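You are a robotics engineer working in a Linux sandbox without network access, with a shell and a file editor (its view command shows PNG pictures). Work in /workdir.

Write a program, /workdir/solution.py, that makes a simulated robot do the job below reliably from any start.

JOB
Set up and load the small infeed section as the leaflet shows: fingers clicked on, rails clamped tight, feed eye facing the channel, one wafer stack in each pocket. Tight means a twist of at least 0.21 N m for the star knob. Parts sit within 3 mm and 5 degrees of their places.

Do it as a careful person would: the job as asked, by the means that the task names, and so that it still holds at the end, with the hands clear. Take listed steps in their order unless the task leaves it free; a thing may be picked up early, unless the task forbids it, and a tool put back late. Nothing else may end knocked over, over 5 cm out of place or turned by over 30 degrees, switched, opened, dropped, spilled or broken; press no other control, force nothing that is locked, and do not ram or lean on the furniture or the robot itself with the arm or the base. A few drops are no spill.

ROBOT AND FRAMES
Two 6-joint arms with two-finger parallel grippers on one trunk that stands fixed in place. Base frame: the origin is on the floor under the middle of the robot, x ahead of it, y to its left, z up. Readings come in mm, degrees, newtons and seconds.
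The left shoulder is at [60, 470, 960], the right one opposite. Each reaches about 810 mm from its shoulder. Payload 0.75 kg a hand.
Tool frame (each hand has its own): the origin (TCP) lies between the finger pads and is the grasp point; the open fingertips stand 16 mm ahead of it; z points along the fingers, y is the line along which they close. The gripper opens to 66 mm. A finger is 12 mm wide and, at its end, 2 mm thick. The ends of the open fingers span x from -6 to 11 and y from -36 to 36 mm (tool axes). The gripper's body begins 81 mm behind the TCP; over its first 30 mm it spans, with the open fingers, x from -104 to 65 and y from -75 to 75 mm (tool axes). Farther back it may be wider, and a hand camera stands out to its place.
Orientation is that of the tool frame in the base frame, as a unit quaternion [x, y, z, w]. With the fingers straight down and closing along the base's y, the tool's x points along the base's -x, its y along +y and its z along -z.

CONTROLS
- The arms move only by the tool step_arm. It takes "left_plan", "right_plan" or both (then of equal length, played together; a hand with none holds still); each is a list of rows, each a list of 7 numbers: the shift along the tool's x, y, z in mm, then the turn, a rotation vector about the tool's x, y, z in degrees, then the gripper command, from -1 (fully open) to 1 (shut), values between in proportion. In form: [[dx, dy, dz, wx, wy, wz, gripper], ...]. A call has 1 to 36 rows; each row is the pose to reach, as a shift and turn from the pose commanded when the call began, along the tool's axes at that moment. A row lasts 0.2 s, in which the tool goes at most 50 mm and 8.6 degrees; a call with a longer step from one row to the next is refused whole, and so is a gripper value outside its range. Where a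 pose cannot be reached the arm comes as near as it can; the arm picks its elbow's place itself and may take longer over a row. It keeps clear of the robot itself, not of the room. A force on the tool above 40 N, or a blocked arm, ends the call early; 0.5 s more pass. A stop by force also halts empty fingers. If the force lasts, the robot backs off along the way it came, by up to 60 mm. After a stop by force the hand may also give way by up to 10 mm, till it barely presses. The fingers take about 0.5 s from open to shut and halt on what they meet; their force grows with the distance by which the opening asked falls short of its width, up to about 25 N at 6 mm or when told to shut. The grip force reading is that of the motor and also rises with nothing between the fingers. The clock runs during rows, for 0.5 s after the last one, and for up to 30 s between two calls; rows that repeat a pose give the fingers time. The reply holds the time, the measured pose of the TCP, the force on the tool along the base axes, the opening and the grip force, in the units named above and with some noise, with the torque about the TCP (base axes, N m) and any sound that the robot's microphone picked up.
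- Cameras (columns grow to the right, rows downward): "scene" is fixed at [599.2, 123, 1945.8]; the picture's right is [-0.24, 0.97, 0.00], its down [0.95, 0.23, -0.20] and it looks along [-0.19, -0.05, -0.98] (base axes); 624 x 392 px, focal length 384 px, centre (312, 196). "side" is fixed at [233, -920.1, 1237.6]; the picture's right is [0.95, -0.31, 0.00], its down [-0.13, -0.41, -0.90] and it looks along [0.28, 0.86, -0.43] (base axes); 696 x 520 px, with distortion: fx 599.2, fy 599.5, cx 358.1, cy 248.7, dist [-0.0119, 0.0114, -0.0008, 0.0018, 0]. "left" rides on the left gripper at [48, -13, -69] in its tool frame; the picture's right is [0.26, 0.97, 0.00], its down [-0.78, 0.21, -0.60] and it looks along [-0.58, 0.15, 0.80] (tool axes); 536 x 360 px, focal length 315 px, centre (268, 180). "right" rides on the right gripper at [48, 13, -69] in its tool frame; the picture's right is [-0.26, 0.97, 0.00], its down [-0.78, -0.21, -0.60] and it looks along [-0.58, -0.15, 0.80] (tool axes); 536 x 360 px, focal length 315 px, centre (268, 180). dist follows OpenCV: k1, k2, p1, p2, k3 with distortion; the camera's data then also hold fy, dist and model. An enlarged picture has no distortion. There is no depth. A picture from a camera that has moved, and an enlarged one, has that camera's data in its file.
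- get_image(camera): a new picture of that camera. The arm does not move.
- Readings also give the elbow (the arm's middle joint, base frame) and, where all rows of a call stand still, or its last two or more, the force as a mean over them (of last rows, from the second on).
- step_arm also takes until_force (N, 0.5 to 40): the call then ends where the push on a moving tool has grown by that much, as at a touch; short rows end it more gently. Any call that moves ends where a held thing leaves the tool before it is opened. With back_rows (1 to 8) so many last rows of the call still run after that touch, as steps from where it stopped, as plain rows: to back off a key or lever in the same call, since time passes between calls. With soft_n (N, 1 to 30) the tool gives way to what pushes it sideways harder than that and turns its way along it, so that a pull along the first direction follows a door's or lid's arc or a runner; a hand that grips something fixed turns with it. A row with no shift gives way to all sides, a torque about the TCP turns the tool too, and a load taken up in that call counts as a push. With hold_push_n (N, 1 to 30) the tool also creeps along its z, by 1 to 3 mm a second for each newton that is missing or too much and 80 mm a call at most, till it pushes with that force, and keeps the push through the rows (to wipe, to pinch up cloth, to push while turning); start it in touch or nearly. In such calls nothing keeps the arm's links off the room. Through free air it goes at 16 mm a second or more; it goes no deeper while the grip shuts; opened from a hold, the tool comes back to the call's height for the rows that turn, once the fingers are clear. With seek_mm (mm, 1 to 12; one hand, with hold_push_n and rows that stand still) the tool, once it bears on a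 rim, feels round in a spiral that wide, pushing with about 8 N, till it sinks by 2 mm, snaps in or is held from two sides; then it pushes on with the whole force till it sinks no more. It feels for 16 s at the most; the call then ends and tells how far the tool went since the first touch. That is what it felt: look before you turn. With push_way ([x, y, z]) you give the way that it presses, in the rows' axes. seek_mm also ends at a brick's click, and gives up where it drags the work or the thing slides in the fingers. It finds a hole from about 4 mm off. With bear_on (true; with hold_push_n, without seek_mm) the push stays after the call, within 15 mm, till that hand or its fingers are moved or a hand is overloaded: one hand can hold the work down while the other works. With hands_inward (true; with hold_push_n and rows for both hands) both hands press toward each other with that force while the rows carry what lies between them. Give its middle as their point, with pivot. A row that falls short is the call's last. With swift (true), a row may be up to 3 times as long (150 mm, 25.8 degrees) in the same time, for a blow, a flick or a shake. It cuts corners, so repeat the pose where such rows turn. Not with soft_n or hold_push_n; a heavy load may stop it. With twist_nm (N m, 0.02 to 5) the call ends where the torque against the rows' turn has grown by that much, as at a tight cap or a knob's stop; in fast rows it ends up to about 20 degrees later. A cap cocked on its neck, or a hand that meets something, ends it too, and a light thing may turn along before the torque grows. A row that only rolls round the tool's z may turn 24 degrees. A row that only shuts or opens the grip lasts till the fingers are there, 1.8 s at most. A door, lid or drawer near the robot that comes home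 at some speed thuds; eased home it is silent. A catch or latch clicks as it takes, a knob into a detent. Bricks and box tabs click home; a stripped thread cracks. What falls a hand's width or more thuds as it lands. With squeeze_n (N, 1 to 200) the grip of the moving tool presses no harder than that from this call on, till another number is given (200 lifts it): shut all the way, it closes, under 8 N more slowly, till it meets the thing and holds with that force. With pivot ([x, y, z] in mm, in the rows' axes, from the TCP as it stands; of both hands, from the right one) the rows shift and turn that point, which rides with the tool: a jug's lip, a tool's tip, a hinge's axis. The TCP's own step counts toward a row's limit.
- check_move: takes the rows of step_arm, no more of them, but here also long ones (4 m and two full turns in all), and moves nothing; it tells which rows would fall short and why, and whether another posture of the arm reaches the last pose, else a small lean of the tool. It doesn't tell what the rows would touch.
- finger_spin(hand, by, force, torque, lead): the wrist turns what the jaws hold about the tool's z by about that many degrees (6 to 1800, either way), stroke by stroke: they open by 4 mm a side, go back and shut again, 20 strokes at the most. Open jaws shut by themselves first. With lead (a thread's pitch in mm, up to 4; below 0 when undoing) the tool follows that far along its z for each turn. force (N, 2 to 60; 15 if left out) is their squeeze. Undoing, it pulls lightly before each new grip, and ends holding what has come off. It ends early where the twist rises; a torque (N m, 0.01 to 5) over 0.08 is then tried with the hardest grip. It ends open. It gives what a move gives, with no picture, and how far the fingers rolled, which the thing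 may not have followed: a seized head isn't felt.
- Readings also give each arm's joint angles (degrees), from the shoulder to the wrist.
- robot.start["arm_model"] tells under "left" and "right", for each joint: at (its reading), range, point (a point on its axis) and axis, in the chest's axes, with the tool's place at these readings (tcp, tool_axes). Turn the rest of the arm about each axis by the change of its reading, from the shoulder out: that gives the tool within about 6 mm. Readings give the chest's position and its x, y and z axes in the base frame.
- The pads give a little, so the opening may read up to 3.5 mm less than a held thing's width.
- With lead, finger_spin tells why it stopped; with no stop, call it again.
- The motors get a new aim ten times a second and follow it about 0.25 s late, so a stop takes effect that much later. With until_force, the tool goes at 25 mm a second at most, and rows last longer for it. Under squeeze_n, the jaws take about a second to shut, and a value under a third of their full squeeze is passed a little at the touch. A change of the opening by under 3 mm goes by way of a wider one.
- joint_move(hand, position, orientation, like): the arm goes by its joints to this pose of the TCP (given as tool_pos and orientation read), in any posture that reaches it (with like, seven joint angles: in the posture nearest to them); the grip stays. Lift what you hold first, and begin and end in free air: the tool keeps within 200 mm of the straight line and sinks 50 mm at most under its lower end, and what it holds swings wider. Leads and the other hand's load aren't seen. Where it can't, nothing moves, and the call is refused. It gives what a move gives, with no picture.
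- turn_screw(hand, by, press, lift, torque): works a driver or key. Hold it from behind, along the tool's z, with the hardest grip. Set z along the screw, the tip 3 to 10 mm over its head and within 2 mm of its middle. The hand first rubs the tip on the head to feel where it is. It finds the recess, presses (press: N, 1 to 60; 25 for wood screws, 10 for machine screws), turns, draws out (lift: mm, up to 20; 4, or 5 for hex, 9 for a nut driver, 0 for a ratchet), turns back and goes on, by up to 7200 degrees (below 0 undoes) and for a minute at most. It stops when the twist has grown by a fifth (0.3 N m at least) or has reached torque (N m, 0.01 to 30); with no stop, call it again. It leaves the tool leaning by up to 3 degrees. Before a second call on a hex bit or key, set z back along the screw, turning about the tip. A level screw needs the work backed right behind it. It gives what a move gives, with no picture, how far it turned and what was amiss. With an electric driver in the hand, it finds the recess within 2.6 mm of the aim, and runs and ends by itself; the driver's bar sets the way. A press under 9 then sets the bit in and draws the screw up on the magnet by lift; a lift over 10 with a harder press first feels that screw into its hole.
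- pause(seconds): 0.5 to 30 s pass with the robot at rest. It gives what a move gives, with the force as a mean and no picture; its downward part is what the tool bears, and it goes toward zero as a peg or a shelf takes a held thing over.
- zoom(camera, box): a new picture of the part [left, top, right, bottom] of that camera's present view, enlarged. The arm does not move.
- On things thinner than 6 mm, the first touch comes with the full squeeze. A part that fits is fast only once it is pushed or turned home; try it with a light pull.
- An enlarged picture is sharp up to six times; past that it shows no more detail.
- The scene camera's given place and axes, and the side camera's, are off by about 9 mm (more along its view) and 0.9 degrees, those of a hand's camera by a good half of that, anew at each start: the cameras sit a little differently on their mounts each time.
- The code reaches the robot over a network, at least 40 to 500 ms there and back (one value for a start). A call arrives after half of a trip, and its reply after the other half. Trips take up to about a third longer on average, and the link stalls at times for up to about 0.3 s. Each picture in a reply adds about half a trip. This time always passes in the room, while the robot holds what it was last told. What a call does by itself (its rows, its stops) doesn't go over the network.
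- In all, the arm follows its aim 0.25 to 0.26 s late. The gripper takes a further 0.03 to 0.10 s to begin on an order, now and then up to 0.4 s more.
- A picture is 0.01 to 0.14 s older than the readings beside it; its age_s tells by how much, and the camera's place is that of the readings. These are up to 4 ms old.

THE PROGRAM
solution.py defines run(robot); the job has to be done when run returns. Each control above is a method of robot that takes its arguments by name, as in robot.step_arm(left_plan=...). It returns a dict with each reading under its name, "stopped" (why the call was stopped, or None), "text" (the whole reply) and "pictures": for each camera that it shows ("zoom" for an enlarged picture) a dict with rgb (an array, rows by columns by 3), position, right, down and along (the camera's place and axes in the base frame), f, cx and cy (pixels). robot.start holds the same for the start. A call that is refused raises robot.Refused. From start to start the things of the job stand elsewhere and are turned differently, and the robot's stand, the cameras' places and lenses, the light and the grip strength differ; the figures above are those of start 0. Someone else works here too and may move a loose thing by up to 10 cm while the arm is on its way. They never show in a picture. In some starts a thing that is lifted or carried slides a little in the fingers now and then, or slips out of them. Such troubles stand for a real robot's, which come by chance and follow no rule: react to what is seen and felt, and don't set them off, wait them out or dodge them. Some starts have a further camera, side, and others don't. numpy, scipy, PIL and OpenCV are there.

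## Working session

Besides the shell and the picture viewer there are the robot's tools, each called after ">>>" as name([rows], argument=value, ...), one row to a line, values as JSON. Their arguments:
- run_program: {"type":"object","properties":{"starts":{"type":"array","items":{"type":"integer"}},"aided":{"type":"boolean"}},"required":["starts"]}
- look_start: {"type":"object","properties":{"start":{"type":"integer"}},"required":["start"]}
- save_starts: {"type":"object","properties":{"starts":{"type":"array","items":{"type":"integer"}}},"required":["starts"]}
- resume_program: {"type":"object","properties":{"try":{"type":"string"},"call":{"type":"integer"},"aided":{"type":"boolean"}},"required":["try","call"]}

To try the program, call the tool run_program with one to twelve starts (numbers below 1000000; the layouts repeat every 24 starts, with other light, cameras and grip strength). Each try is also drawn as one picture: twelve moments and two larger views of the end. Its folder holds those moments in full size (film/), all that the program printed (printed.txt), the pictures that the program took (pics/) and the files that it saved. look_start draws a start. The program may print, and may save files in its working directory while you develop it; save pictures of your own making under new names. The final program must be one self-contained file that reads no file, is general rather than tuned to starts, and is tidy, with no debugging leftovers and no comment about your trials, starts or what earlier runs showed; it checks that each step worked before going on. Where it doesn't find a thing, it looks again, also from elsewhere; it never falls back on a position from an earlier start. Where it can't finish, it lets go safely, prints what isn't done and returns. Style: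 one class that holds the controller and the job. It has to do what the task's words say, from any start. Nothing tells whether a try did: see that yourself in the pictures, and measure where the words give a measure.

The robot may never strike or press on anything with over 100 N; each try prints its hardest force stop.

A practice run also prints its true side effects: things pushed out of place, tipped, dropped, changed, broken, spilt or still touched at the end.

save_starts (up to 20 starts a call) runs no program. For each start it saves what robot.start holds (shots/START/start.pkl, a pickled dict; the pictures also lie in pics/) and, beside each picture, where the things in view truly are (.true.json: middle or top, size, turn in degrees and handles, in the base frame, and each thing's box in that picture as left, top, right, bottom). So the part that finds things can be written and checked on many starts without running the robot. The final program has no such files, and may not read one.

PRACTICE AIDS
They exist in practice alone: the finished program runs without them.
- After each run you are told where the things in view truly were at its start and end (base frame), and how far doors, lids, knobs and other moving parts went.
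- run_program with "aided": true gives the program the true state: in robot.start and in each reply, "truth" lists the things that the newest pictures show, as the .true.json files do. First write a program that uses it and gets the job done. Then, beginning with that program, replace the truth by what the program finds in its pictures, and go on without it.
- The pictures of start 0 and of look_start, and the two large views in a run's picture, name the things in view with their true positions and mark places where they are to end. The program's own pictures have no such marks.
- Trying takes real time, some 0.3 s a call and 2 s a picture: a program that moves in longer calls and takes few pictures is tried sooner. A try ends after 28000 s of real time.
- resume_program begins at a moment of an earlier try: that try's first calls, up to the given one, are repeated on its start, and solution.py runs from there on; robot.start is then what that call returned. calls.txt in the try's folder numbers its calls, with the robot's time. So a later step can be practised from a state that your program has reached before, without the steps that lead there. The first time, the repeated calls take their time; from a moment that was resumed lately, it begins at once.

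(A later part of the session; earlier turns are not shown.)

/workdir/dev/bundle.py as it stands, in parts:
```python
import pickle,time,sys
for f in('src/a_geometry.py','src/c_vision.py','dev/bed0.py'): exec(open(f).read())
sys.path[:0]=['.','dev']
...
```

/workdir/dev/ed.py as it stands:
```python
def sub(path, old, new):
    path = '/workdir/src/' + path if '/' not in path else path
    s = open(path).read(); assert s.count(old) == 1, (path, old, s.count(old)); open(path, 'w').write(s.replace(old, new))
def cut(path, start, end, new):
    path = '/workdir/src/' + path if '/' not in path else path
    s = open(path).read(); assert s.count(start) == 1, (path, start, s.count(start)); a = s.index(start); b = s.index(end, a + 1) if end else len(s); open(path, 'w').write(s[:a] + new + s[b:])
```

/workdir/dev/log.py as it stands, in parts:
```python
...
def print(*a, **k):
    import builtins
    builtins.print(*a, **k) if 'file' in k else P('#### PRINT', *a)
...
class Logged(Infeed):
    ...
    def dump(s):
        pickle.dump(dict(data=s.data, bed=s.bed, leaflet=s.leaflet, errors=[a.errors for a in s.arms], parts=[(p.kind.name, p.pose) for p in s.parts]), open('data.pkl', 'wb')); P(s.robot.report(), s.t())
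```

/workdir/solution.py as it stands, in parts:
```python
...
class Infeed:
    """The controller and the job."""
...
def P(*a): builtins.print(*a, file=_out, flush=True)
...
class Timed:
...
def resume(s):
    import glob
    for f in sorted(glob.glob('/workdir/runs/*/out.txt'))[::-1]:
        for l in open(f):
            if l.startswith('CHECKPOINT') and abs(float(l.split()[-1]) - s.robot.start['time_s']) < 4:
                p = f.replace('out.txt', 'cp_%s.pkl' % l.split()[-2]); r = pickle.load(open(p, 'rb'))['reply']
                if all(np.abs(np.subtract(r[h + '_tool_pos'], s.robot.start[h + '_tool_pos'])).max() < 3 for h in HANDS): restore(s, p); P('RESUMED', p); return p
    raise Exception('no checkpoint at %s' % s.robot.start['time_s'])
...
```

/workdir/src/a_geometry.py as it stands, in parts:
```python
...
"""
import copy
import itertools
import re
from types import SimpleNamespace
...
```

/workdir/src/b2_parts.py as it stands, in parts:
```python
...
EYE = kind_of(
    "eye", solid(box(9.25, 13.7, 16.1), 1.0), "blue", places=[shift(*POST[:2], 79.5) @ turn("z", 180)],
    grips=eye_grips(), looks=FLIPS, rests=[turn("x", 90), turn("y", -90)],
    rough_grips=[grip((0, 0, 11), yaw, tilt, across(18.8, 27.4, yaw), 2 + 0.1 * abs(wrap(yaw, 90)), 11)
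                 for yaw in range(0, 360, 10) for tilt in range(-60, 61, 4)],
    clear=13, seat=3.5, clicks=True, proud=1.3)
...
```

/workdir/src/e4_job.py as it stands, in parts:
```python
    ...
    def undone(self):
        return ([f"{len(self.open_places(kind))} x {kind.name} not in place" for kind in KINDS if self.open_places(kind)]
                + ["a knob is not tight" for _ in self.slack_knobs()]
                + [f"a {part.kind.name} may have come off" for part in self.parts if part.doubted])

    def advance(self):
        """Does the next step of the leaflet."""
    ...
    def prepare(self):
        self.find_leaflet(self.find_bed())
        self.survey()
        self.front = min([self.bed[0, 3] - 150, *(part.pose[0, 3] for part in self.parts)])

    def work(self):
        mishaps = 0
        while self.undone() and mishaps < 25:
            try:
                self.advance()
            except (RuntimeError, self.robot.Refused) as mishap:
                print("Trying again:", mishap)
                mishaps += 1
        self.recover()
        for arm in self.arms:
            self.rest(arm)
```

```bash
cd /workdir && cat dev/debug.py dev/log.py dev/r.py dev/t27.py dev/ed.py dev/load.py dev/t29.py show.sh
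```

```text
import pickle, time, traceback
np.set_printoptions(precision=2, suppress=True, linewidth=220)
_out = open('out.txt', 'w')
import builtins
def P(*a): builtins.print(*a, file=_out, flush=True)
def draw(view, fits, scale=1):
    im = cv2.resize(view.rgb.astype(np.uint8), None, fx=scale, fy=scale, interpolation=cv2.INTER_CUBIC)
    for fit in fits:
        if not fit.count: continue
        uv = (pixels(view, apply(fit.pose, fit.points)) + .5) * scale - .5
        for p, m in zip(uv, fit.met): cv2.circle(im, (int(p[0] * 16), int(p[1] * 16)), 16, (0, 255, 0) if m else (255, 0, 255), -1, cv2.LINE_AA, 4)
    return im
def slim(view, **kw):
    return dict(rgb=view.rgb.astype(np.uint8), f=view.f, cx=view.centre[0] + .5, cy=view.centre[1] + .5, position=view.read[:3, 3], right=view.read[:3, 0], down=view.read[:3, 1], along=view.read[:3, 2],
                pose=view.pose, covered=np.packbits(view.covered > 0), hand=view.arm.name if view.arm else None, joints=getattr(view, 'joints', None), **kw)
def extra(reply):
    return [l for l in reply['text'].split('\n') if not l.startswith(('left_', 'right_', 'chest', 'time_s')) and 'joints allow' not in l and not l.startswith('stops so far')]
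class Timed:
    def __init__(s, r): s.r = r; s.start = r.start; s.Refused = r.Refused; s.t = {}; s.n = 0; s.truth = r.start.get('truth'); s.t0 = time.time()
    def __getattr__(s, name):
        def f(**kw):
            t = time.time(); s.n += 1; out = getattr(s.r, name)(**kw); e = s.t.setdefault(name, [0, 0]); e[0] += 1; e[1] += time.time() - t
            if name in ('get_image', 'zoom'): s.truth = out.get('truth')
            return out
        return f
    def report(s): return {k: (n, round(t)) for k, (n, t) in s.t.items()}, round(time.time() - s.t0), round(time.process_time())
def checkpoint(s, tag):
    for a in s.arms:
        if a.wide: a.wide = SimpleNamespace(size=a.wide.size, f=a.wide.f, centre=a.wide.centre)
    pickle.dump({k: v for k, v in s.__dict__.items() if k not in ('robot', 'data')}, open(f'cp_{s.robot.n}.pkl', 'wb')); P('CHECKPOINT', tag, s.robot.n, s.reply['time_s'])
def restore(s, path):
    s.__dict__.update(pickle.load(open(path, 'rb'))); s.robot.n = int(path.split('_')[-1][:-4])
    s.__dict__.setdefault('lost', [])
    for p in s.parts + [a.part for a in s.arms if a.part]: p.kind = {k.name: k for k in KINDS}[p.kind.name]; p.__dict__.setdefault('doubted', False); p.__dict__.setdefault('turned', 100)
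def resume(s):
    import glob
    for f in sorted(glob.glob('/workdir/runs/*/out.txt'))[::-1]:
        for l in open(f):
            if l.startswith('CHECKPOINT') and abs(float(l.split()[-1]) - s.robot.start['time_s']) < 4:
                p = f.replace('out.txt', 'cp_%s.pkl' % l.split()[-2]); r = pickle.load(open(p, 'rb'))['reply']
                if all(np.abs(np.subtract(r[h + '_tool_pos'], s.robot.start[h + '_tool_pos'])).max() < 3 for h in HANDS): restore(s, p); P('RESUMED', p); return p
    raise Exception('no checkpoint at %s' % s.robot.start['time_s'])
def side(s, p, tag, mag=6, cam='side'):
    if not hasattr(s, 'fixed_' + cam): v = view_of(s.robot.get_image(camera=cam)['pictures'][cam]); setattr(s, 'fixed_' + cam, SimpleNamespace(size=v.size, f=v.f, centre=v.centre, read=v.read))
    v = getattr(s, 'fixed_' + cam); h = v.size / 2 / mag; m = np.clip(pixels(v, apply(inverse(v.read), p)), h, v.size - h)
    im = s.robot.zoom(camera=cam, box=np.r_[m - h, m + h].astype(int).tolist())['pictures']['zoom']['rgb']; save(tag, im)
_count = [0]
def save(tag, im): _count[0] += 1; cv2.imwrite(f'v{_count[0]:03d}_{tag}.jpg', np.asarray(im, np.uint8)[..., ::-1])
def state(s, arm, tag, ref=None):
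    r = s.reply; n = arm.name; T = s.tool(arm)
    P(' ', tag, r['time_s'], 'pos', T[:3, 3] - (0 if ref is None else ref[:3, 3]), '' if ref is None else between(ref, T)[3:], 'F', r[n + '_force'], 'T', r[n + '_torque'], 'op', r[n + '_opening'], r[n + '_gripper_force'], r['stopped'] or '', extra(r) or '')
def near(s, p):
    t = min(s.robot.truth or [dict(centre=[0, 0, 0], yaw=0, tilt=0, name='')], key=lambda t: np.linalg.norm(np.array(t['centre']) - p)); return t['name'][-6:], t['centre'], t['yaw'], t['tilt']

_last = {}
_judge, _search = judge, search
def judge(view, kind, fresh, fit, screens):
    _judge(view, kind, fresh, fit, screens); _last.setdefault('fits', []).append(fit); _last['view'] = view; return fit
def search(view, *a, **k):
    fit = _search(view, *a, **k); _last.setdefault('found', []).append(fit); _last['found'] = _last['found'][-4:]; _last['sview'] = view; return fit
def print(*a, **k):
    import builtins
    builtins.print(*a, **k) if 'file' in k else P('#### PRINT', *a)
def pstr(T): return '%s yaw %.1f tilt %.1f' % (T[:3, 3].round(1), heading(T[:, 0]), angle_between(T[:3, 2], UP))
def tstr(T): return 'tilt %.0f head %.0f' % (angle_between(T[:3, 2], -UP), heading(-T[:, 0]))
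def vs_truth(s, kind, T):
    ts = [t for t in s.robot.truth or [] if kind.name in t['name']]
    if not ts: return ''
    t = min(ts, key=lambda t: np.linalg.norm(t['centre'] - T[:3, 3])); d = T[:3, 3] - t['centre']
    return '' if np.linalg.norm(d) > 40 else 'TRUE d %s %.1f t%s' % (d.round(1), wrap(heading(T[:, 0]) - t['yaw'], 360 / 7 if kind is KNOB else 180), t['tilt'])
class Logged(Infeed):
    data = []; keep = False
    def t(s): return '[%d %.0f]' % (s.robot.n, s.reply['time_s'])
    def note(s, reply):
        super().note(reply)
        if reply is not s.robot.start and extra(reply): P('   !', s.t(), [x[:150] for x in extra(reply)])
    def locate(s, arm, part, *a):
        _last['fits'] = []; before = part.pose; was = part.seen; ok = super().locate(arm, part, *a); fit = max(_last['fits'], key=lambda f: f.merit); v = _last['view']
        save(part.kind.name + ('' if part.place is None else '_pl') + ('' if ok else '_no'), draw(v, [fit])); s.data.append(slim(v, what='zoom', kind=part.kind.name, guess=before, ok=ok, n=_count[0], hue=v.hue, seen=was, place=part.place, fallen=part.fallen, bed=s.bed, parts=[(p.kind.name, p.pose) for p in s.parts if p is not part]))
        P('   locate v%03d' % _count[0], arm.name[0], part.kind.name, ok, 'merit %.2f sup %.2f n %d' % (fit.merit, fit.support, fit.count), pstr(part.pose), 'moved', (part.pose - before)[:3, 3].round(1), vs_truth(s, part.kind, part.pose), part.votes if part.kind is EYE else '',
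          '' if part.place is None else 'OFF ' + pstr(inverse(s.bed @ part.kind.places[part.place]) @ part.pose)); return ok
    def scan(s, view, *a):
        t = time.process_time(); s.data.append(slim(view, what='wide', hue=view.hue, n=_count[0] + 1, bed=s.bed, parts=[(p.kind.name, p.pose) for p in s.parts])); save('wide', view.rgb); n = _count[0]; super().scan(view, *a)
        P('  scan v%03d' % n, s.t(), view.arm.name, view.pose[:3, 3].round(), 'missing', [s.missing(k) for k in KINDS], 'cpu %.1f' % (time.process_time() - t))
    def route(s, part, place):
        g = super().route(part, place); P(' ROUTE', s.t(), part.kind.name, part.pose[:3, 3].round(), g.arm.name, tstr(part.pose @ g.grip.pose), 'w %.1f' % g.grip.width, apply(g.grip.pose, PAD).round(), '->', g.place, g.goal[:3, 3].round(), tstr(g.goal @ g.grip.pose), np.array(g.costs)); return g
    def take(s, part, choices):
        try: super().take(part, choices)
        finally: P('  take', s.t(), [(a.opening, s.reply[a.name + '_gripper_force'], between(part.pose @ g.pose, s.tool(a)).round(1)) for a, g in choices])
    def sight_held(s, arm):
        H = arm.hold; _last['found'] = []
        try: super().sight_held(arm)
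        finally:
            v = _last['sview']; save('held', draw(v, _last['found'][:1])); s.data.append(slim(v, what='held', kind=arm.part.kind.name, n=_count[0], hold=H, mount=s.mount(arm), opening=arm.opening, hue=v.hue))
            P('   held v%03d' % _count[0], arm.opening, *['%.2f %s' % (f.support, between(shift(*PAD), s.mount(arm) @ f.pose @ inverse(H) @ shift(*PAD)).round(1)) for f in _last['found']], vs_truth(s, arm.part.kind, s.tool(arm) @ arm.hold))
    def sight_bed(s, view):
        a = view.arm; T0 = inverse(s.bed) @ s.tool(a); ok = super().sight_bed(view)
        if a.part:
            f = _last['found'][-1]; save('bed', draw(view, [f])); P('   bed v%03d' % _count[0], ok, '%.2f %d' % (f.support, f.count), 'local', (inverse(f.pose) @ inverse(s.mount(a)) - T0)[:3, 3], 'learnt', (inverse(s.bed) @ s.tool(a) - T0)[:3, 3])
        return ok
    def off(s, goal): return [((s.tool(a) - T)[:3, 3].round(1), s.reply[a.name + '_force'][2]) for a, T in s.tools_for(goal)]
    def lower(s, goal, *a):
        b = s.off(goal); ok = super().lower(goal, *a); P('  lower', s.t(), ok, *b, '->', *s.off(goal)); return ok
    def rub(s, goal, r):
        b = s.off(goal); super().rub(goal, r); P('   rub', r, *b, '->', *s.off(goal))
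    def withdraw(s, arms):
        b = [a.opening for a in arms]; super().withdraw(arms); P('   withdraw', s.t(), b, [(round(33 * (1 - a.jaws), 1), a.opening) for a in arms])
    def click(s, goal):
        n = s.robot.n; ok = super().click(goal); P('  click', s.t(), ok, s.robot.n - n, *s.off(goal)); return ok
    def swing(s, arm, knob, start, end, pace, **o):
        r = super().swing(arm, knob, start, end, pace, **o)
        if o: P('   swing', s.t(), '%.0f..%.0f -> %.0f pace %.1f z %.1f' % (start, end, r, pace, knob[2, 3] - s.bed[2, 3]), (s.tool(arm) - screwed(knob, r) @ arm.grip.pose)[:3, 3].round(1), arm.opening, s.reply[arm.name + '_gripper_force'], s.reply[arm.name + '_torque'][2])
        return r
    def advance(s):
        checkpoint(s, s.undone()); super().advance()
    def prepare(s):
        super().prepare(); P('bed', s.t(), pstr(s.bed), 'leaflet', s.leaflet.corners[0][:2].mean(0) - s.bed[:3, 3], [a.errors[:6] for a in s.arms])
    def dump(s):
        pickle.dump(dict(data=s.data, bed=s.bed, leaflet=s.leaflet, errors=[a.errors for a in s.arms], parts=[(p.kind.name, p.pose) for p in s.parts]), open('data.pkl', 'wb')); P(s.robot.report(), s.t())
class Short(Logged):
    def open_places(s, kind): return [p for p in super().open_places(kind) if p < dict(finger=2, rail=2, knob=1, eye=1, stack=2)[kind.name]]
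    def advance(s):
        s.count = getattr(s, 'count', 0) + 1
        if s.count > 15: raise Exception('enough')
        super().advance()
def run(robot):
    s = Short(Timed(robot)); P(time.strftime('%X'))
    try: s.prepare(); s.work()
    except Exception: P(traceback.format_exc())
    s.dump(); P(time.strftime('%X'), s.undone())
exec(open('/workdir/dev/load.py').read())
L=pickle.load(open('tmp/layouts.pkl','rb'))
def layout(st):
    s=Infeed(SimpleNamespace(start=pickle.load(open(f'shots/0/start.pkl','rb'))))
    mk=lambda k,T: SimpleNamespace(kind=k,pose=T,place=None,fallen=False,seen=True,votes=np.zeros(4),trouble=0,tight=False,doubted=False,turned=0)
    if isinstance(st,str) and not st.isdigit():
        s.robot=SimpleNamespace(n=0); restore(s,min(glob.glob(f'runs/{st}/cp_*.pkl'),key=lambda f:int(f.split('_')[-1][:-4]))); return s
    st=int(st); s.bed=L[st][0]
    s.leaflet=placed(LEAFLET_STAND,s.bed@shift(207 if s.bed[0,3]>590 else 262,0,134))
    for t in L[st][1]:
        k=[k for k in KINDS if k.name in t['name']][0]; s.parts.append(mk(k,shift(*t['centre'][:2],TABLE)@turn('z',t['yaw'])@k.rests[0]))
    for y in (0,50,-50,100,-100,150,-150):
        lf=placed(s.leaflet,shift(y=y))
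        if not any(clashes(p,placed(lf,shift(-15,dy,30))) for p in s.parts for dy in(-30,30)): s.leaflet=lf; break
    rng=np.random.default_rng(st)
    for k in (KNOB,KNOB,KNOB,EYE):
        while True:
            p=np.array([rng.uniform(380,700),s.bed[1,3]+rng.uniform(300,520),TABLE])
            if all(np.linalg.norm(p-q.pose[:3,3])>60 for q in s.parts): break
        s.parts.append(mk(k,shift(*p)@turn('z',rng.uniform(0,360))@k.rests[0]))
    s.front=min(p.pose[0,3] for p in s.parts)
    return s
def tiltof(T): return round(angle_between(T[:3,2],-UP))
if __name__=='__main__':
  for st in sys.argv[1:]:
    s=layout(st); t0=time.time(); out=[]; legs=[0]
    def move(part,place=None):
        if place is None: out.append('PARK:'+part.kind.name)
        for leg in range(4):
            try: g=s.route(part,place)
            except RuntimeError as e: out.append('FAIL:%s%s%s'%(part.kind.name,part.pose[:2,3].round(),place)); part.pose,part.place=(shift(400,-600,760),None) if place is None else (s.bed@part.kind.places[place],place); return
            legs[0]+=1
            if max(g.costs)>11: out.append('%s%s%s:%.0f/%.0f'%(part.kind.name,part.pose[:2,3].round().astype(int),'' if g.place is None else g.place,*g.costs))
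            part.pose,part.place=g.goal,g.place
            if g.place==place: break
    def rail():
        place=s.open_places(RAIL)[0]; p=min(s.loose(RAIL),key=lambda r:sum(c for c,_ in s.rail_grips(r,place))); c=max(c for c,_ in s.rail_grips(p,place))
        if c>11: out.append('rail:%.0f'%c)
        p.place=place; p.pose=s.bed@RAIL.places[place]
    s.move,s.mount_rail,s.tighten=move,rail,lambda p: setattr(p,'tight',True)
    while s.undone(): s.advance()
    print(st,s.bed[:2,3].round(),'%ds'%(time.time()-t0),legs,' '.join(out),flush=True)
def sub(path, old, new):
    path = '/workdir/src/' + path if '/' not in path else path
    s = open(path).read(); assert s.count(old) == 1, (path, old, s.count(old)); open(path, 'w').write(s.replace(old, new))
def cut(path, start, end, new):
    path = '/workdir/src/' + path if '/' not in path else path
    s = open(path).read(); assert s.count(start) == 1, (path, start, s.count(start)); a = s.index(start); b = s.index(end, a + 1) if end else len(s); open(path, 'w').write(s[:a] + new + s[b:])
import pickle,time,sys,glob,os
for f in sorted(glob.glob('/workdir/src/a*.py'))+['/workdir/src/b_arm.py','/workdir/src/b2_parts.py']+sorted(glob.glob('/workdir/src/c*.py')): exec(compile(open(f).read(),f,'exec'))
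exec(compile(''.join(open(f).read() for f in sorted(glob.glob('/workdir/src/[de]*.py'))),'cls','exec'))
sys.path[:0]=['/workdir','/workdir/dev']
from tools_m import montage
exec(open('/workdir/dev/debug.py').read().replace("open('out.txt', 'w')","sys.stdout"))
def unslim(d):
    v=view_of(d); v.pose=d['pose']; v.covered=np.unpackbits(d['covered'])[:v.covered.size].reshape(v.covered.shape).copy(); v.arm=None; return v
exec(open('/workdir/dev/load.py').read())
def from_cp(p):
    s=Infeed(SimpleNamespace(start=pickle.load(open('/workdir/shots/0/start.pkl','rb')))); s.robot=SimpleNamespace(n=0); restore(s,p); return s
if __name__=='__main__':
    s=from_cp('runs/021_start1/cp_422.pkl')
    part=min(s.loose(STACK),key=lambda p:np.linalg.norm(p.pose[:2,3]-[498,-342])); g=s.route(part,1); T=g.goal@g.grip.pose
    print(apply(g.grip.pose,PAD),g.costs,T)
    for dz in (0,2):
        for dy in (0,1): print(dz,dy,pose_costs(g.arm,s.ground,np.array([shift(0,dy,dz)@T]*3),52+SLACKS))
#!/bin/bash
# show.sh rundir-or-'' pattern cols scale
cd /workdir; d=${1:-$(ls -d runs/* | tail -1)}
python -c "
import glob,os
from tools_m import montage
fs=sorted(f for p in '$2'.split(',') for f in glob.glob('$d/'+p)); print(len(fs))
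montage(fs,'tmp/m1.png',${3:-4},${4:-0.7},[os.path.basename(f) for f in fs])"
```

```bash
cd /workdir && python - <<'E'
exec(open('dev/ed.py').read())
cut('e4_job.py', '    def work(self):', None, '''    def work(self):
        mishaps = 0
        while self.undone() and mishaps < 40:
            try:
                self.advance()
            except (RuntimeError, self.robot.Refused) as mishap:
                print("Trying again:", mishap)
                mishaps += 1

    def finish(self):
        """Sets down what the hands may still hold and takes them clear of the work."""
        for step in (self.recover, *(functools.partial(self.rest, arm) for arm in self.arms)):
            try:
                step()
            except (RuntimeError, self.robot.Refused) as mishap:
                print("While clearing the hands:", mishap)
''')
sub('a_geometry.py','import copy\n','import copy\nimport functools\n')
open('src/f_run.py','w').write('''

def run(robot):
    job = Infeed(robot)
    try:
        job.prepare()
        job.work()
    except (RuntimeError, robot.Refused) as mishap:
        print("Stopped:", mishap)
    finally:
        job.finish()
    print("Not done: " + "; ".join(job.undone()) if job.undone() else "The infeed section is set up and loaded.")
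''')
open('dev/full.py','w').write('''
class Full(Logged):
    def open_places(s, kind): return [] if kind is EYE and s.bed[0, 3] > 590 and SKIP_EYE else super().open_places(kind)
SKIP_EYE = True
def run(robot):
    s = Full(Timed(robot)); P(time.strftime('%X'))
    try:
        if robot.start['time_s'] > 1: resume(s)
        else: s.prepare()
        s.work(); s.finish()
    except Exception: P(traceback.format_exc())
    s.dump(); P(time.strftime('%X'), s.undone())
''')
E
cat > mk.sh <<'E'
#!/bin/bash
# usage: mk.sh [dev files...]  -> solution.py   (no args: the final program)
cd /workdir
if [ $# -eq 0 ]; then set -- src/f_run.py; fi
cat src/a_geometry.py src/b_arm.py src/b2_parts.py src/c_vision.py src/cc_finding.py src/cd_planning.py src/d*.py src/e*.py "$@" > solution.py 2>/dev/null
python -c "compile(open('solution.py').read(),'s','exec')"
E
./mk.sh && echo ok && (python dev/t27.py 0 7 9 > tmp/a.txt 2>&1 & python dev/t27.py 1 10 12 > tmp/b.txt 2>&1; wait; cat tmp/a.txt tmp/b.txt)
```

```text
ok
0 [605.  30.] 44s [26] rail:23 FAIL:eye[436. 520.]0
7 [556.  29.] 65s [28] PARK:stack
9 [555. -20.] 51s [27] finger[637 128]:37/1
1 [506. -20.] 50s [26] 
10 [556.  80.] 63s [25] rail:15
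12 [ 555. -121.] 49s [28] 
```

```bash
cd /workdir && ./mk.sh dev/debug.py dev/log.py dev/full.py
```

```text
(no output)
```

>>> run_program(starts=[0,2,3,6,9,10,12,17], aided=true)

```text
start 0: the program ran to its end; ended at 754 s after 319 calls; force stops 0; side effects: none; picture: runs/028_start0/film.png
truly, at the start (base frame, mm): short guide rail middle [377.0, -34.0, 749.0], turned -94.0 degrees; short guide rail middle [459.0, 10.0, 749.0], turned -90.0 degrees; small wafer stack middle [578.0, -315.0, 764.0], turned -43.0 degrees; small wafer stack middle [478.0, -369.0, 764.0], turned 111.0 degrees; small wafer stack middle [448.0, -478.0, 764.0], turned -47.0 degrees; small wafer stack middle [405.0, -347.0, 764.0], turned -89.0 degrees; small wafer stack middle [774.0, -312.0, 764.0], turned -152.0 degrees; small wafer stack middle [673.0, -373.0, 764.0], turned -14.0 degrees; pusher finger middle [655.0, 353.0, 764.0], turned -80.0 degrees; pusher finger middle [517.0, 495.0, 764.0], turned 12.0 degrees; pusher finger middle [747.0, 413.0, 764.0], turned 25.0 degrees; pusher finger middle [694.0, 295.0, 764.0], turned 61.0 degrees; pusher finger middle [378.0, 474.0, 764.0], turned -145.0 degrees; pusher finger middle [387.0, 337.0, 764.0], turned 129.0 degrees; pusher finger middle [520.0, 16.0, 764.0], turned 68.0 degrees; star knob middle [373.0, 389.0, 753.0], turned 138.0 degrees
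truly, at the end (base frame, mm): short guide rail middle [377.0, -34.0, 749.0], turned -94.0 degrees; short guide rail middle [459.0, 10.0, 749.0], turned -90.0 degrees; small wafer stack middle [578.0, -315.0, 764.0], turned -43.0 degrees; small wafer stack middle [478.0, -369.0, 764.0], turned 111.0 degrees; small wafer stack middle [448.0, -478.0, 764.0], turned -47.0 degrees; small wafer stack middle [405.0, -347.0, 764.0], turned -89.0 degrees; small wafer stack middle [774.0, -312.0, 764.0], turned -152.0 degrees; small wafer stack middle [673.0, -373.0, 764.0], turned -14.0 degrees; pusher finger middle [605.0, 108.0, 795.0], turned -90.0 degrees; pusher finger middle [605.0, 30.0, 795.0], turned -90.0 degrees; pusher finger middle [605.0, 186.0, 795.0], turned -90.0 degrees; pusher finger middle [605.0, 264.0, 795.0], turned 89.0 degrees; pusher finger middle [605.0, -126.0, 795.0], turned -90.0 degrees; pusher finger middle [605.0, -48.0, 795.0], turned -90.0 degrees; pusher finger middle [605.0, -204.0, 795.0], turned -90.0 degrees; star knob middle [373.0, 389.0, 753.0], turned 138.0 degrees

start 2: the program ran to its end; ended at 2829 s after 1086 calls; force stops 0; side effects: none; picture: runs/028_start2/film.png
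truly, at the start (base frame, mm): short guide rail middle [336.0, -1.0, 749.0], turned -90.0 degrees; short guide rail middle [423.0, -38.0, 749.0], turned -92.0 degrees; small wafer stack middle [565.0, -372.0, 764.0], turned -90.0 degrees; small wafer stack middle [611.0, -519.0, 764.0], turned -176.0 degrees; small wafer stack middle [698.0, -343.0, 764.0], turned -91.0 degrees; small wafer stack middle [312.0, -407.0, 764.0], turned -8.0 degrees; small wafer stack middle [490.0, -386.0, 764.0], turned -69.0 degrees; small wafer stack middle [442.0, -514.0, 764.0], turned 99.0 degrees; pusher finger middle [472.0, 491.0, 764.0], turned 123.0 degrees; pusher finger middle [484.0, 411.0, 764.0], turned 65.0 degrees; pusher finger middle [392.0, 376.0, 764.0], turned 81.0 degrees; pusher finger middle [586.0, 373.0, 764.0], turned -126.0 degrees; pusher finger middle [313.0, 335.0, 764.0], turned 8.0 degrees; pusher finger middle [586.0, 309.0, 764.0], turned 8.0 degrees; pusher finger middle [556.0, 522.0, 764.0], turned -145.0 degrees; star knob middle [340.0, 381.0, 753.0], turned 88.0 degrees
truly, at the end (base frame, mm): short guide rail middle [601.0, -19.0, 795.0], turned -90.0 degrees; short guide rail middle [509.0, -20.0, 795.0], turned -90.0 degrees; small wafer stack middle [555.0, 20.0, 808.0], turned 90.0 degrees; small wafer stack middle [555.0, -215.0, 809.0], turned 89.0 degrees; small wafer stack middle [555.0, 175.0, 809.0], turned -90.0 degrees; small wafer stack middle [555.0, 96.0, 809.0], turned -90.0 degrees; small wafer stack middle [555.0, -138.0, 809.0], turned -90.0 degrees; small wafer stack middle [555.0, -59.0, 808.0], turned 90.0 degrees; pusher finger middle [555.0, 214.0, 795.0], turned 90.0 degrees; pusher finger middle [555.0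, 136.0, 795.0], turned 90.0 degrees; pusher finger middle [555.0, -98.0, 795.0], turned -89.0 degrees; pusher finger middle [555.0, 58.0, 795.0], turned -90.0 degrees; pusher finger middle [555.0, -254.0, 795.0], turned -89.0 degrees; pusher finger middle [555.0, -176.0, 795.0], turned -89.0 degrees; pusher finger middle [555.0, -20.0, 795.0], turned -90.0 degrees; star knob middle [602.0, 135.0, 817.0], turned -78.0 degrees

start 3: the program ran to its end; ended at 1555 s after 629 calls; force stops 0; side effects: none; picture: runs/028_start3/film.png
truly, at the start (base frame, mm): short guide rail middle [317.0, 49.0, 749.0], turned -90.0 degrees; short guide rail middle [413.0, 50.0, 749.0], turned -94.0 degrees; small wafer stack middle [356.0, -340.0, 764.0], turned -173.0 degrees; small wafer stack middle [453.0, -430.0, 764.0], turned -91.0 degrees; small wafer stack middle [361.0, -504.0, 764.0], turned -100.0 degrees; small wafer stack middle [541.0, -314.0, 764.0], turned 143.0 degrees; small wafer stack middle [653.0, -342.0, 764.0], turned -22.0 degrees; small wafer stack middle [464.0, -310.0, 764.0], turned -93.0 degrees; pusher finger middle [397.0, 407.0, 764.0], turned -9.0 degrees; pusher finger middle [635.0, 300.0, 764.0], turned 12.0 degrees; pusher finger middle [491.0, 469.0, 764.0], turned 126.0 degrees; pusher finger middle [495.0, 347.0, 764.0], turned 29.0 degrees; pusher finger middle [398.0, 333.0, 764.0], turned -104.0 degrees; pusher finger middle [450.0, 586.0, 764.0], turned -51.0 degrees; pusher finger middle [469.0, 386.0, 764.0], turned -12.0 degrees; star knob middle [390.0, 522.0, 753.0], turned 141.0 degrees
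truly, at the end (base frame, mm): short guide rail middle [317.0, 49.0, 749.0], turned -90.0 degrees; short guide rail middle [413.0, 50.0, 749.0], turned -94.0 degrees; small wafer stack middle [356.0, -340.0, 764.0], turned -173.0 degrees; small wafer stack middle [453.0, -430.0, 764.0], turned -91.0 degrees; small wafer stack middle [361.0, -504.0, 764.0], turned -100.0 degrees; small wafer stack middle [541.0, -314.0, 764.0], turned 143.0 degrees; small wafer stack middle [653.0, -342.0, 764.0], turned -22.0 degrees; small wafer stack middle [464.0, -310.0, 764.0], turned -93.0 degrees; pusher finger middle [555.0, 30.0, 795.0], turned 90.0 degrees; pusher finger middle [555.0, -204.0, 795.0], turned -90.0 degrees; pusher finger middle [555.0, 108.0, 795.0], turned 90.0 degrees; pusher finger middle [555.0, -126.0, 795.0], turned -90.0 degrees; pusher finger middle [555.0, -48.0, 795.0], turned -90.0 degrees; pusher finger middle [450.0, 586.0, 764.0], turned -51.0 degrees; pusher finger middle [555.0, 186.0, 795.0], turned 90.0 degrees; star knob middle [390.0, 522.0, 753.0], turned 141.0 degrees

start 6: the program ran to its end; ended at 2232 s after 995 calls; force stops 0; side effects: none; picture: runs/028_start6/film.png
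truly, at the start (base frame, mm): short guide rail middle [271.0, -31.0, 749.0], turned -92.0 degrees; short guide rail middle [371.0, -101.0, 749.0], turned -90.0 degrees; small wafer stack middle [319.0, -418.0, 764.0], turned -24.0 degrees; small wafer stack middle [291.0, -550.0, 764.0], turned -59.0 degrees; small wafer stack middle [720.0, -446.0, 764.0], turned 161.0 degrees; small wafer stack middle [378.0, -538.0, 764.0], turned 98.0 degrees; small wafer stack middle [480.0, -536.0, 764.0], turned 73.0 degrees; small wafer stack middle [477.0, -426.0, 764.0], turned -174.0 degrees; pusher finger middle [267.0, 434.0, 764.0], turned 110.0 degrees; pusher finger middle [482.0, 262.0, 764.0], turned 62.0 degrees; pusher finger middle [416.0, 357.0, 764.0], turned -121.0 degrees; pusher finger middle [371.0, 268.0, 764.0], turned -161.0 degrees; pusher finger middle [553.0, 429.0, 764.0], turned -110.0 degrees; pusher finger middle [507.0, 464.0, 764.0], turned 118.0 degrees; pusher finger middle [352.0, 377.0, 764.0], turned -162.0 degrees; star knob middle [644.0, 153.0, 753.0], turned -56.0 degrees
truly, at the end (base frame, mm): short guide rail middle [552.0, -70.0, 795.0], turned -90.0 degrees; short guide rail middle [459.0, -71.0, 795.0], turned -90.0 degrees; small wafer stack middle [505.0, -187.0, 809.0], turned 90.0 degrees; small wafer stack middle [505.0, -264.0, 809.0], turned 90.0 degrees; small wafer stack middle [505.0, 124.0, 808.0], turned -90.0 degrees; small wafer stack middle [505.0, -108.0, 808.0], turned 90.0 degrees; small wafer stack middle [505.0, -31.0, 809.0], turned -90.0 degrees; small wafer stack middle [505.0, 47.0, 808.0], turned 90.0 degrees; pusher finger middle [505.0, -304.0, 795.0], turned 91.0 degrees; pusher finger middle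 [505.0, -148.0, 795.0], turned 91.0 degrees; pusher finger middle [505.0, 164.0, 795.0], turned -90.0 degrees; pusher finger middle [505.0, 8.0, 795.0], turned -90.0 degrees; pusher finger middle [505.0, 86.0, 795.0], turned -90.0 degrees; pusher finger middle [505.0, -70.0, 795.0], turned 90.0 degrees; pusher finger middle [505.0, -226.0, 795.0], turned 90.0 degrees; star knob middle [459.0, -226.0, 817.0], turned 23.0 degrees

start 9: the program ran to its end; ended at 1487 s after 601 calls; force stops 0; side effects: none; picture: runs/028_start9/film.png
truly, at the start (base frame, mm): short guide rail middle [344.0, -28.0, 749.0], turned -91.0 degrees; short guide rail middle [410.0, -113.0, 749.0], turned -89.0 degrees; small wafer stack middle [316.0, -332.0, 764.0], turned -179.0 degrees; small wafer stack middle [373.0, -449.0, 764.0], turned -166.0 degrees; small wafer stack middle [672.0, -443.0, 764.0], turned -103.0 degrees; small wafer stack middle [555.0, -418.0, 764.0], turned -142.0 degrees; small wafer stack middle [724.0, -254.0, 764.0], turned 164.0 degrees; small wafer stack middle [646.0, -359.0, 764.0], turned -76.0 degrees; pusher finger middle [414.0, 513.0, 764.0], turned 100.0 degrees; pusher finger middle [414.0, 324.0, 764.0], turned 86.0 degrees; pusher finger middle [366.0, 492.0, 764.0], turned 94.0 degrees; pusher finger middle [669.0, 330.0, 764.0], turned 115.0 degrees; pusher finger middle [340.0, 289.0, 764.0], turned -40.0 degrees; pusher finger middle [399.0, 406.0, 764.0], turned -166.0 degrees; pusher finger middle [637.0, 128.0, 765.0], turned -90.0 degrees; star knob middle [702.0, 443.0, 753.0], turned -116.0 degrees
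truly, at the end (base frame, mm): short guide rail middle [344.0, -28.0, 749.0], turned -91.0 degrees; short guide rail middle [602.0, -19.0, 795.0], turned -90.0 degrees; small wafer stack middle [316.0, -332.0, 764.0], turned -179.0 degrees; small wafer stack middle [373.0, -449.0, 764.0], turned -166.0 degrees; small wafer stack middle [672.0, -443.0, 764.0], turned -103.0 degrees; small wafer stack middle [555.0, -418.0, 764.0], turned -142.0 degrees; small wafer stack middle [724.0, -254.0, 764.0], turned 164.0 degrees; small wafer stack middle [646.0, -359.0, 764.0], turned -76.0 degrees; pusher finger middle [555.0, -98.0, 795.0], turned -90.0 degrees; pusher finger middle [555.0, 136.0, 795.0], turned 90.0 degrees; pusher finger middle [555.0, -254.0, 795.0], turned -90.0 degrees; pusher finger middle [555.0, 58.0, 795.0], turned 90.0 degrees; pusher finger middle [555.0, -20.0, 795.0], turned -89.0 degrees; pusher finger middle [555.0, -176.0, 795.0], turned 91.0 degrees; pusher finger middle [555.0, 214.0, 795.0], turned 90.0 degrees; star knob middle [702.0, 443.0, 753.0], turned -116.0 degrees

start 10: the program ran to its end; ended at 5843 s after 2598 calls; force stops 19, the hardest at 40 N; side effects: none; picture: runs/028_start10/film.png
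truly, at the start (base frame, mm): short guide rail middle [342.0, 123.0, 749.0], turned -91.0 degrees; short guide rail middle [425.0, 5.0, 749.0], turned -94.0 degrees; small wafer stack middle [730.0, -346.0, 764.0], turned 113.0 degrees; small wafer stack middle [404.0, -295.0, 764.0], turned 33.0 degrees; small wafer stack middle [444.0, -378.0, 764.0], turned 0.0 degrees; small wafer stack middle [539.0, -350.0, 764.0], turned 163.0 degrees; small wafer stack middle [521.0, -255.0, 764.0], turned -104.0 degrees; small wafer stack middle [648.0, -237.0, 764.0], turned 152.0 degrees; pusher finger middle [755.0, 367.0, 764.0], turned 30.0 degrees; pusher finger middle [354.0, 572.0, 764.0], turned -63.0 degrees; pusher finger middle [543.0, 554.0, 764.0], turned -7.0 degrees; pusher finger middle [418.0, 363.0, 764.0], turned 154.0 degrees; pusher finger middle [632.0, 534.0, 764.0], turned -46.0 degrees; pusher finger middle [540.0, 389.0, 764.0], turned 60.0 degrees; pusher finger middle [287.0, 215.0, 764.0], turned -108.0 degrees; star knob middle [488.0, 481.0, 753.0], turned 38.0 degrees
truly, at the end (base frame, mm): short guide rail middle [601.0, 80.0, 795.0], turned -90.0 degrees; short guide rail middle [509.0, 80.0, 795.0], turned -90.0 degrees; small wafer stack middle [730.0, -346.0, 764.0], turned 113.0 degrees; small wafer stack middle [555.0, 127.0, 808.0], turned -90.0 degrees; small wafer stack middle [423.0, 449.0, 763.0], turned -89.0 degrees; small wafer stack middle [539.0, -350.0, 764.0], turned 163.0 degrees; small wafer stack middle [521.0, -255.0, 764.0], turned -104.0 degrees; small wafer stack middle [648.0, -237.0, 764.0], turned 152.0 degrees; pusher finger middle [555.0, -154.0, 795.0], turned -90.0 degrees; pusher finger middle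 [555.0, 2.0, 795.0], turned 90.0 degrees; pusher finger middle [555.0, 236.0, 795.0], turned -90.0 degrees; pusher finger middle [555.0, -76.0, 795.0], turned 90.0 degrees; pusher finger middle [396.0, 149.0, 764.0], turned -45.0 degrees; pusher finger middle [555.0, 158.0, 795.0], turned 90.0 degrees; pusher finger middle [555.0, 314.0, 795.0], turned -90.0 degrees; star knob middle [601.0, 237.0, 817.0], turned 119.0 degrees

start 12: the program ran to its end; ended at 3467 s after 1744 calls; force stops 0; side effects: none; picture: runs/028_start12/film.png
truly, at the start (base frame, mm): short guide rail middle [342.0, -137.0, 749.0], turned -88.0 degrees; short guide rail middle [409.0, -124.0, 749.0], turned -90.0 degrees; small wafer stack middle [560.0, -597.0, 764.0], turned 160.0 degrees; small wafer stack middle [335.0, -531.0, 764.0], turned 162.0 degrees; small wafer stack middle [470.0, -464.0, 764.0], turned -99.0 degrees; small wafer stack middle [439.0, -543.0, 764.0], turned -70.0 degrees; small wafer stack middle [669.0, -449.0, 764.0], turned -112.0 degrees; small wafer stack middle [723.0, -558.0, 764.0], turned 117.0 degrees; pusher finger middle [468.0, 37.0, 764.0], turned 60.0 degrees; pusher finger middle [291.0, 198.0, 764.0], turned -67.0 degrees; pusher finger middle [515.0, 208.0, 764.0], turned 85.0 degrees; pusher finger middle [640.0, 314.0, 764.0], turned 52.0 degrees; pusher finger middle [464.0, 273.0, 764.0], turned -172.0 degrees; pusher finger middle [447.0, 376.0, 764.0], turned 164.0 degrees; pusher finger middle [429.0, 338.0, 764.0], turned 171.0 degrees; star knob middle [590.0, 206.0, 753.0], turned -56.0 degrees
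truly, at the end (base frame, mm): short guide rail middle [601.0, -120.0, 795.0], turned -90.0 degrees; short guide rail middle [509.0, -120.0, 795.0], turned -90.0 degrees; small wafer stack middle [555.0, -81.0, 808.0], turned 90.0 degrees; small wafer stack middle [555.0, 74.0, 808.0], turned -90.0 degrees; small wafer stack middle [555.0, -3.0, 808.0], turned -90.0 degrees; small wafer stack middle [555.0, -316.0, 809.0], turned -90.0 degrees; small wafer stack middle [555.0, -159.0, 808.0], turned -90.0 degrees; small wafer stack middle [555.0, -237.0, 808.0], turned 90.0 degrees; pusher finger middle [555.0, 114.0, 795.0], turned 90.0 degrees; pusher finger middle [555.0, -42.0, 795.0], turned 91.0 degrees; pusher finger middle [555.0, -198.0, 795.0], turned 90.0 degrees; pusher finger middle [555.0, -354.0, 795.0], turned 90.0 degrees; pusher finger middle [555.0, -120.0, 795.0], turned 90.0 degrees; pusher finger middle [555.0, 36.0, 795.0], turned -90.0 degrees; pusher finger middle [555.0, -276.0, 795.0], turned -90.0 degrees; star knob middle [602.0, 36.0, 817.0], turned -33.0 degrees

start 17: the program ran to its end; ended at 2342 s after 969 calls; force stops 0; side effects: none; picture: runs/028_start17/film.png
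truly, at the start (base frame, mm): short guide rail middle [273.0, -62.0, 749.0], turned -92.0 degrees; short guide rail middle [378.0, 13.0, 749.0], turned -87.0 degrees; small wafer stack middle [490.0, -415.0, 764.0], turned -18.0 degrees; small wafer stack middle [306.0, -444.0, 764.0], turned 92.0 degrees; small wafer stack middle [471.0, -587.0, 764.0], turned -138.0 degrees; small wafer stack middle [378.0, -602.0, 764.0], turned -132.0 degrees; small wafer stack middle [390.0, -466.0, 764.0], turned 91.0 degrees; small wafer stack middle [593.0, -421.0, 764.0], turned -57.0 degrees; pusher finger middle [288.0, 308.0, 764.0], turned -50.0 degrees; pusher finger middle [280.0, 405.0, 764.0], turned -71.0 degrees; pusher finger middle [354.0, 355.0, 764.0], turned -17.0 degrees; pusher finger middle [515.0, 280.0, 764.0], turned -135.0 degrees; pusher finger middle [265.0, 228.0, 764.0], turned 91.0 degrees; pusher finger middle [587.0, 308.0, 764.0], turned -161.0 degrees; pusher finger middle [368.0, 416.0, 764.0], turned -98.0 degrees; star knob middle [431.0, 313.0, 753.0], turned 127.0 degrees
truly, at the end (base frame, mm): short guide rail middle [552.0, -70.0, 795.0], turned -90.0 degrees; short guide rail middle [458.0, -70.0, 795.0], turned -90.0 degrees; small wafer stack middle [505.0, 126.0, 808.0], turned 90.0 degrees; small wafer stack middle [505.0, -109.0, 808.0], turned 90.0 degrees; small wafer stack middle [505.0, -189.0, 809.0], turned -90.0 degrees; small wafer stack middle [505.0, 48.0, 808.0], turned -90.0 degrees; small wafer stack middle [505.0, -32.0, 808.0], turned -90.0 degrees; small wafer stack middle [505.0, -266.0, 808.0], turned -90.0 degrees; pusher finger middle [505.0, -70.0, 795.0], turned 89.0 degrees; pusher finger middle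 [505.0, -148.0, 795.0], turned -90.0 degrees; pusher finger middle [505.0, -226.0, 795.0], turned 90.0 degrees; pusher finger middle [505.0, 86.0, 795.0], turned -90.0 degrees; pusher finger middle [505.0, -304.0, 795.0], turned 91.0 degrees; pusher finger middle [505.0, 8.0, 795.0], turned 90.0 degrees; pusher finger middle [505.0, 164.0, 795.0], turned -90.0 degrees; star knob middle [551.0, -226.0, 817.0], turned 166.0 degrees
```

```bash
cd /workdir; for s in 0 2 3 6 9 10 12 17; do echo "== $s"; grep '#### PRINT' runs/028_start$s/out.txt | cut -c12- | uniq -c | head -20; tail -2 runs/028_start$s/out.txt | cut -c1-260; done
```

```text
== 0
     40 Trying again: there is no way to bring a rail to its place
({'joint_move': (4, 2), 'step_arm': (229, 377), 'get_image': (34, 26), 'zoom': (52, 36)}, 557, 81) [319 754]
18:02:35 ['2 x rail not in place', '4 x knob not in place', '6 x stack not in place']
== 2
      1 Trying again: a knob is no longer where it was
      1 Trying again: a stack slipped out of the right hand
      1 Trying again: the left hand did not get round a stack
({'joint_move': (17, 15), 'step_arm': (888, 1426), 'get_image': (54, 55), 'zoom': (127, 90)}, 1785, 157) [1086 2828]
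18:23:25 []
== 3
      1 Trying again: a finger is not true in its place
      1 Trying again: the right hand's grip has to be planned anew
      1 Trying again: a finger was hard to see
      2 Trying again: a grip on a finger failed
      1 Trying again: the right hand's grip has to be planned anew
      1 Trying again: a finger was hard to see
      1 Trying again: a grip on a finger failed
      1 Trying again: the right hand's grip has to be planned anew
      1 Trying again: a grip on a finger failed
      4 Trying again: a finger was hard to see
      1 Trying again: the right hand's grip has to be planned anew
      1 Trying again: a finger was hard to see
      1 Trying again: a grip on a finger failed
      1 Trying again: the right hand's grip has to be planned anew
      1 Trying again: a grip on a finger failed
      2 Trying again: a finger was hard to see
      1 Trying again: a grip on a finger failed
      1 Trying again: the right hand's grip has to be planned anew
      1 Trying again: a finger was hard to see
      2 Trying again: the right hand's grip has to be planned anew
({'joint_move': (15, 14), 'step_arm': (425, 691), 'get_image': (64, 48), 'zoom': (125, 81)}, 1044, 169) [629 1555]
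18:10:41 ['1 x finger not in place', '2 x rail not in place', '4 x knob not in place', '1 x eye not in place', '6 x stack not in place']
== 6
      1 Trying again: a rail is not true in its place
({'joint_move': (18, 15), 'step_arm': (793, 1191), 'get_image': (59, 46), 'zoom': (125, 69)}, 1520, 151) [995 2232]
18:19:06 []
== 9
      1 Trying again: a rail is not true in its place
      1 Trying again: a finger is not true in its place
      4 Trying again: a rail is not true in its place
     34 Trying again: there is no way to bring a rail to its place
({'joint_move': (10, 10), 'step_arm': (442, 721), 'get_image': (49, 47), 'zoom': (100, 67)}, 991, 110) [601 1487]
18:09:49 ['1 x rail not in place', '4 x knob not in place', '1 x eye not in place', '6 x stack not in place']
== 10
      4 Trying again: a finger is not true in its place
      1 Trying again: the left hand's grip has to be planned anew
      1 Trying again: a finger is no longer where it was
      1 Trying again: a stack is not true in its place
      1 Trying again: the left hand's grip has to be planned anew
      1 Trying again: the left hand did not get round a stack
      2 Trying again: a stack is not true in its place
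      3 Trying again: a finger is not true in its place
      1 Trying again: the right hand did not get round a finger
      3 Trying again: a finger is not true in its place
      1 Trying again: the left hand's grip has to be planned anew
      6 Trying again: a finger is not true in its place
      1 Trying again: the right arm is held up
      6 Trying again: a finger is not true in its place
      1 Trying again: the left hand did not get round a finger
      4 Trying again: a finger is not true in its place
      1 Trying again: the left hand's grip has to be planned anew
      1 Trying again: a finger is not true in its place
      1 Trying again: the left hand's grip has to be planned anew
({'joint_move': (66, 39), 'step_arm': (2049, 2954), 'get_image': (105, 78), 'zoom': (378, 170)}, 3645, 355) [2598 5843]
18:54:02 ['3 x finger not in place', '5 x stack not in place']
== 12
     16 Trying again: a finger is not true in its place
      1 Trying again: a rail was hard to see
      1 Trying again: a stack slipped out of the right hand
({'joint_move': (21, 13), 'step_arm': (1410, 1824), 'get_image': (90, 73), 'zoom': (223, 114)}, 2316, 231) [1744 3467]
18:32:22 []
== 17
      1 Trying again: a stack slipped out of the right hand
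({'joint_move': (16, 13), 'step_arm': (784, 1228), 'get_image': (48, 43), 'zoom': (121, 74)}, 1544, 146) [969 2342]
18:19:30 []
```

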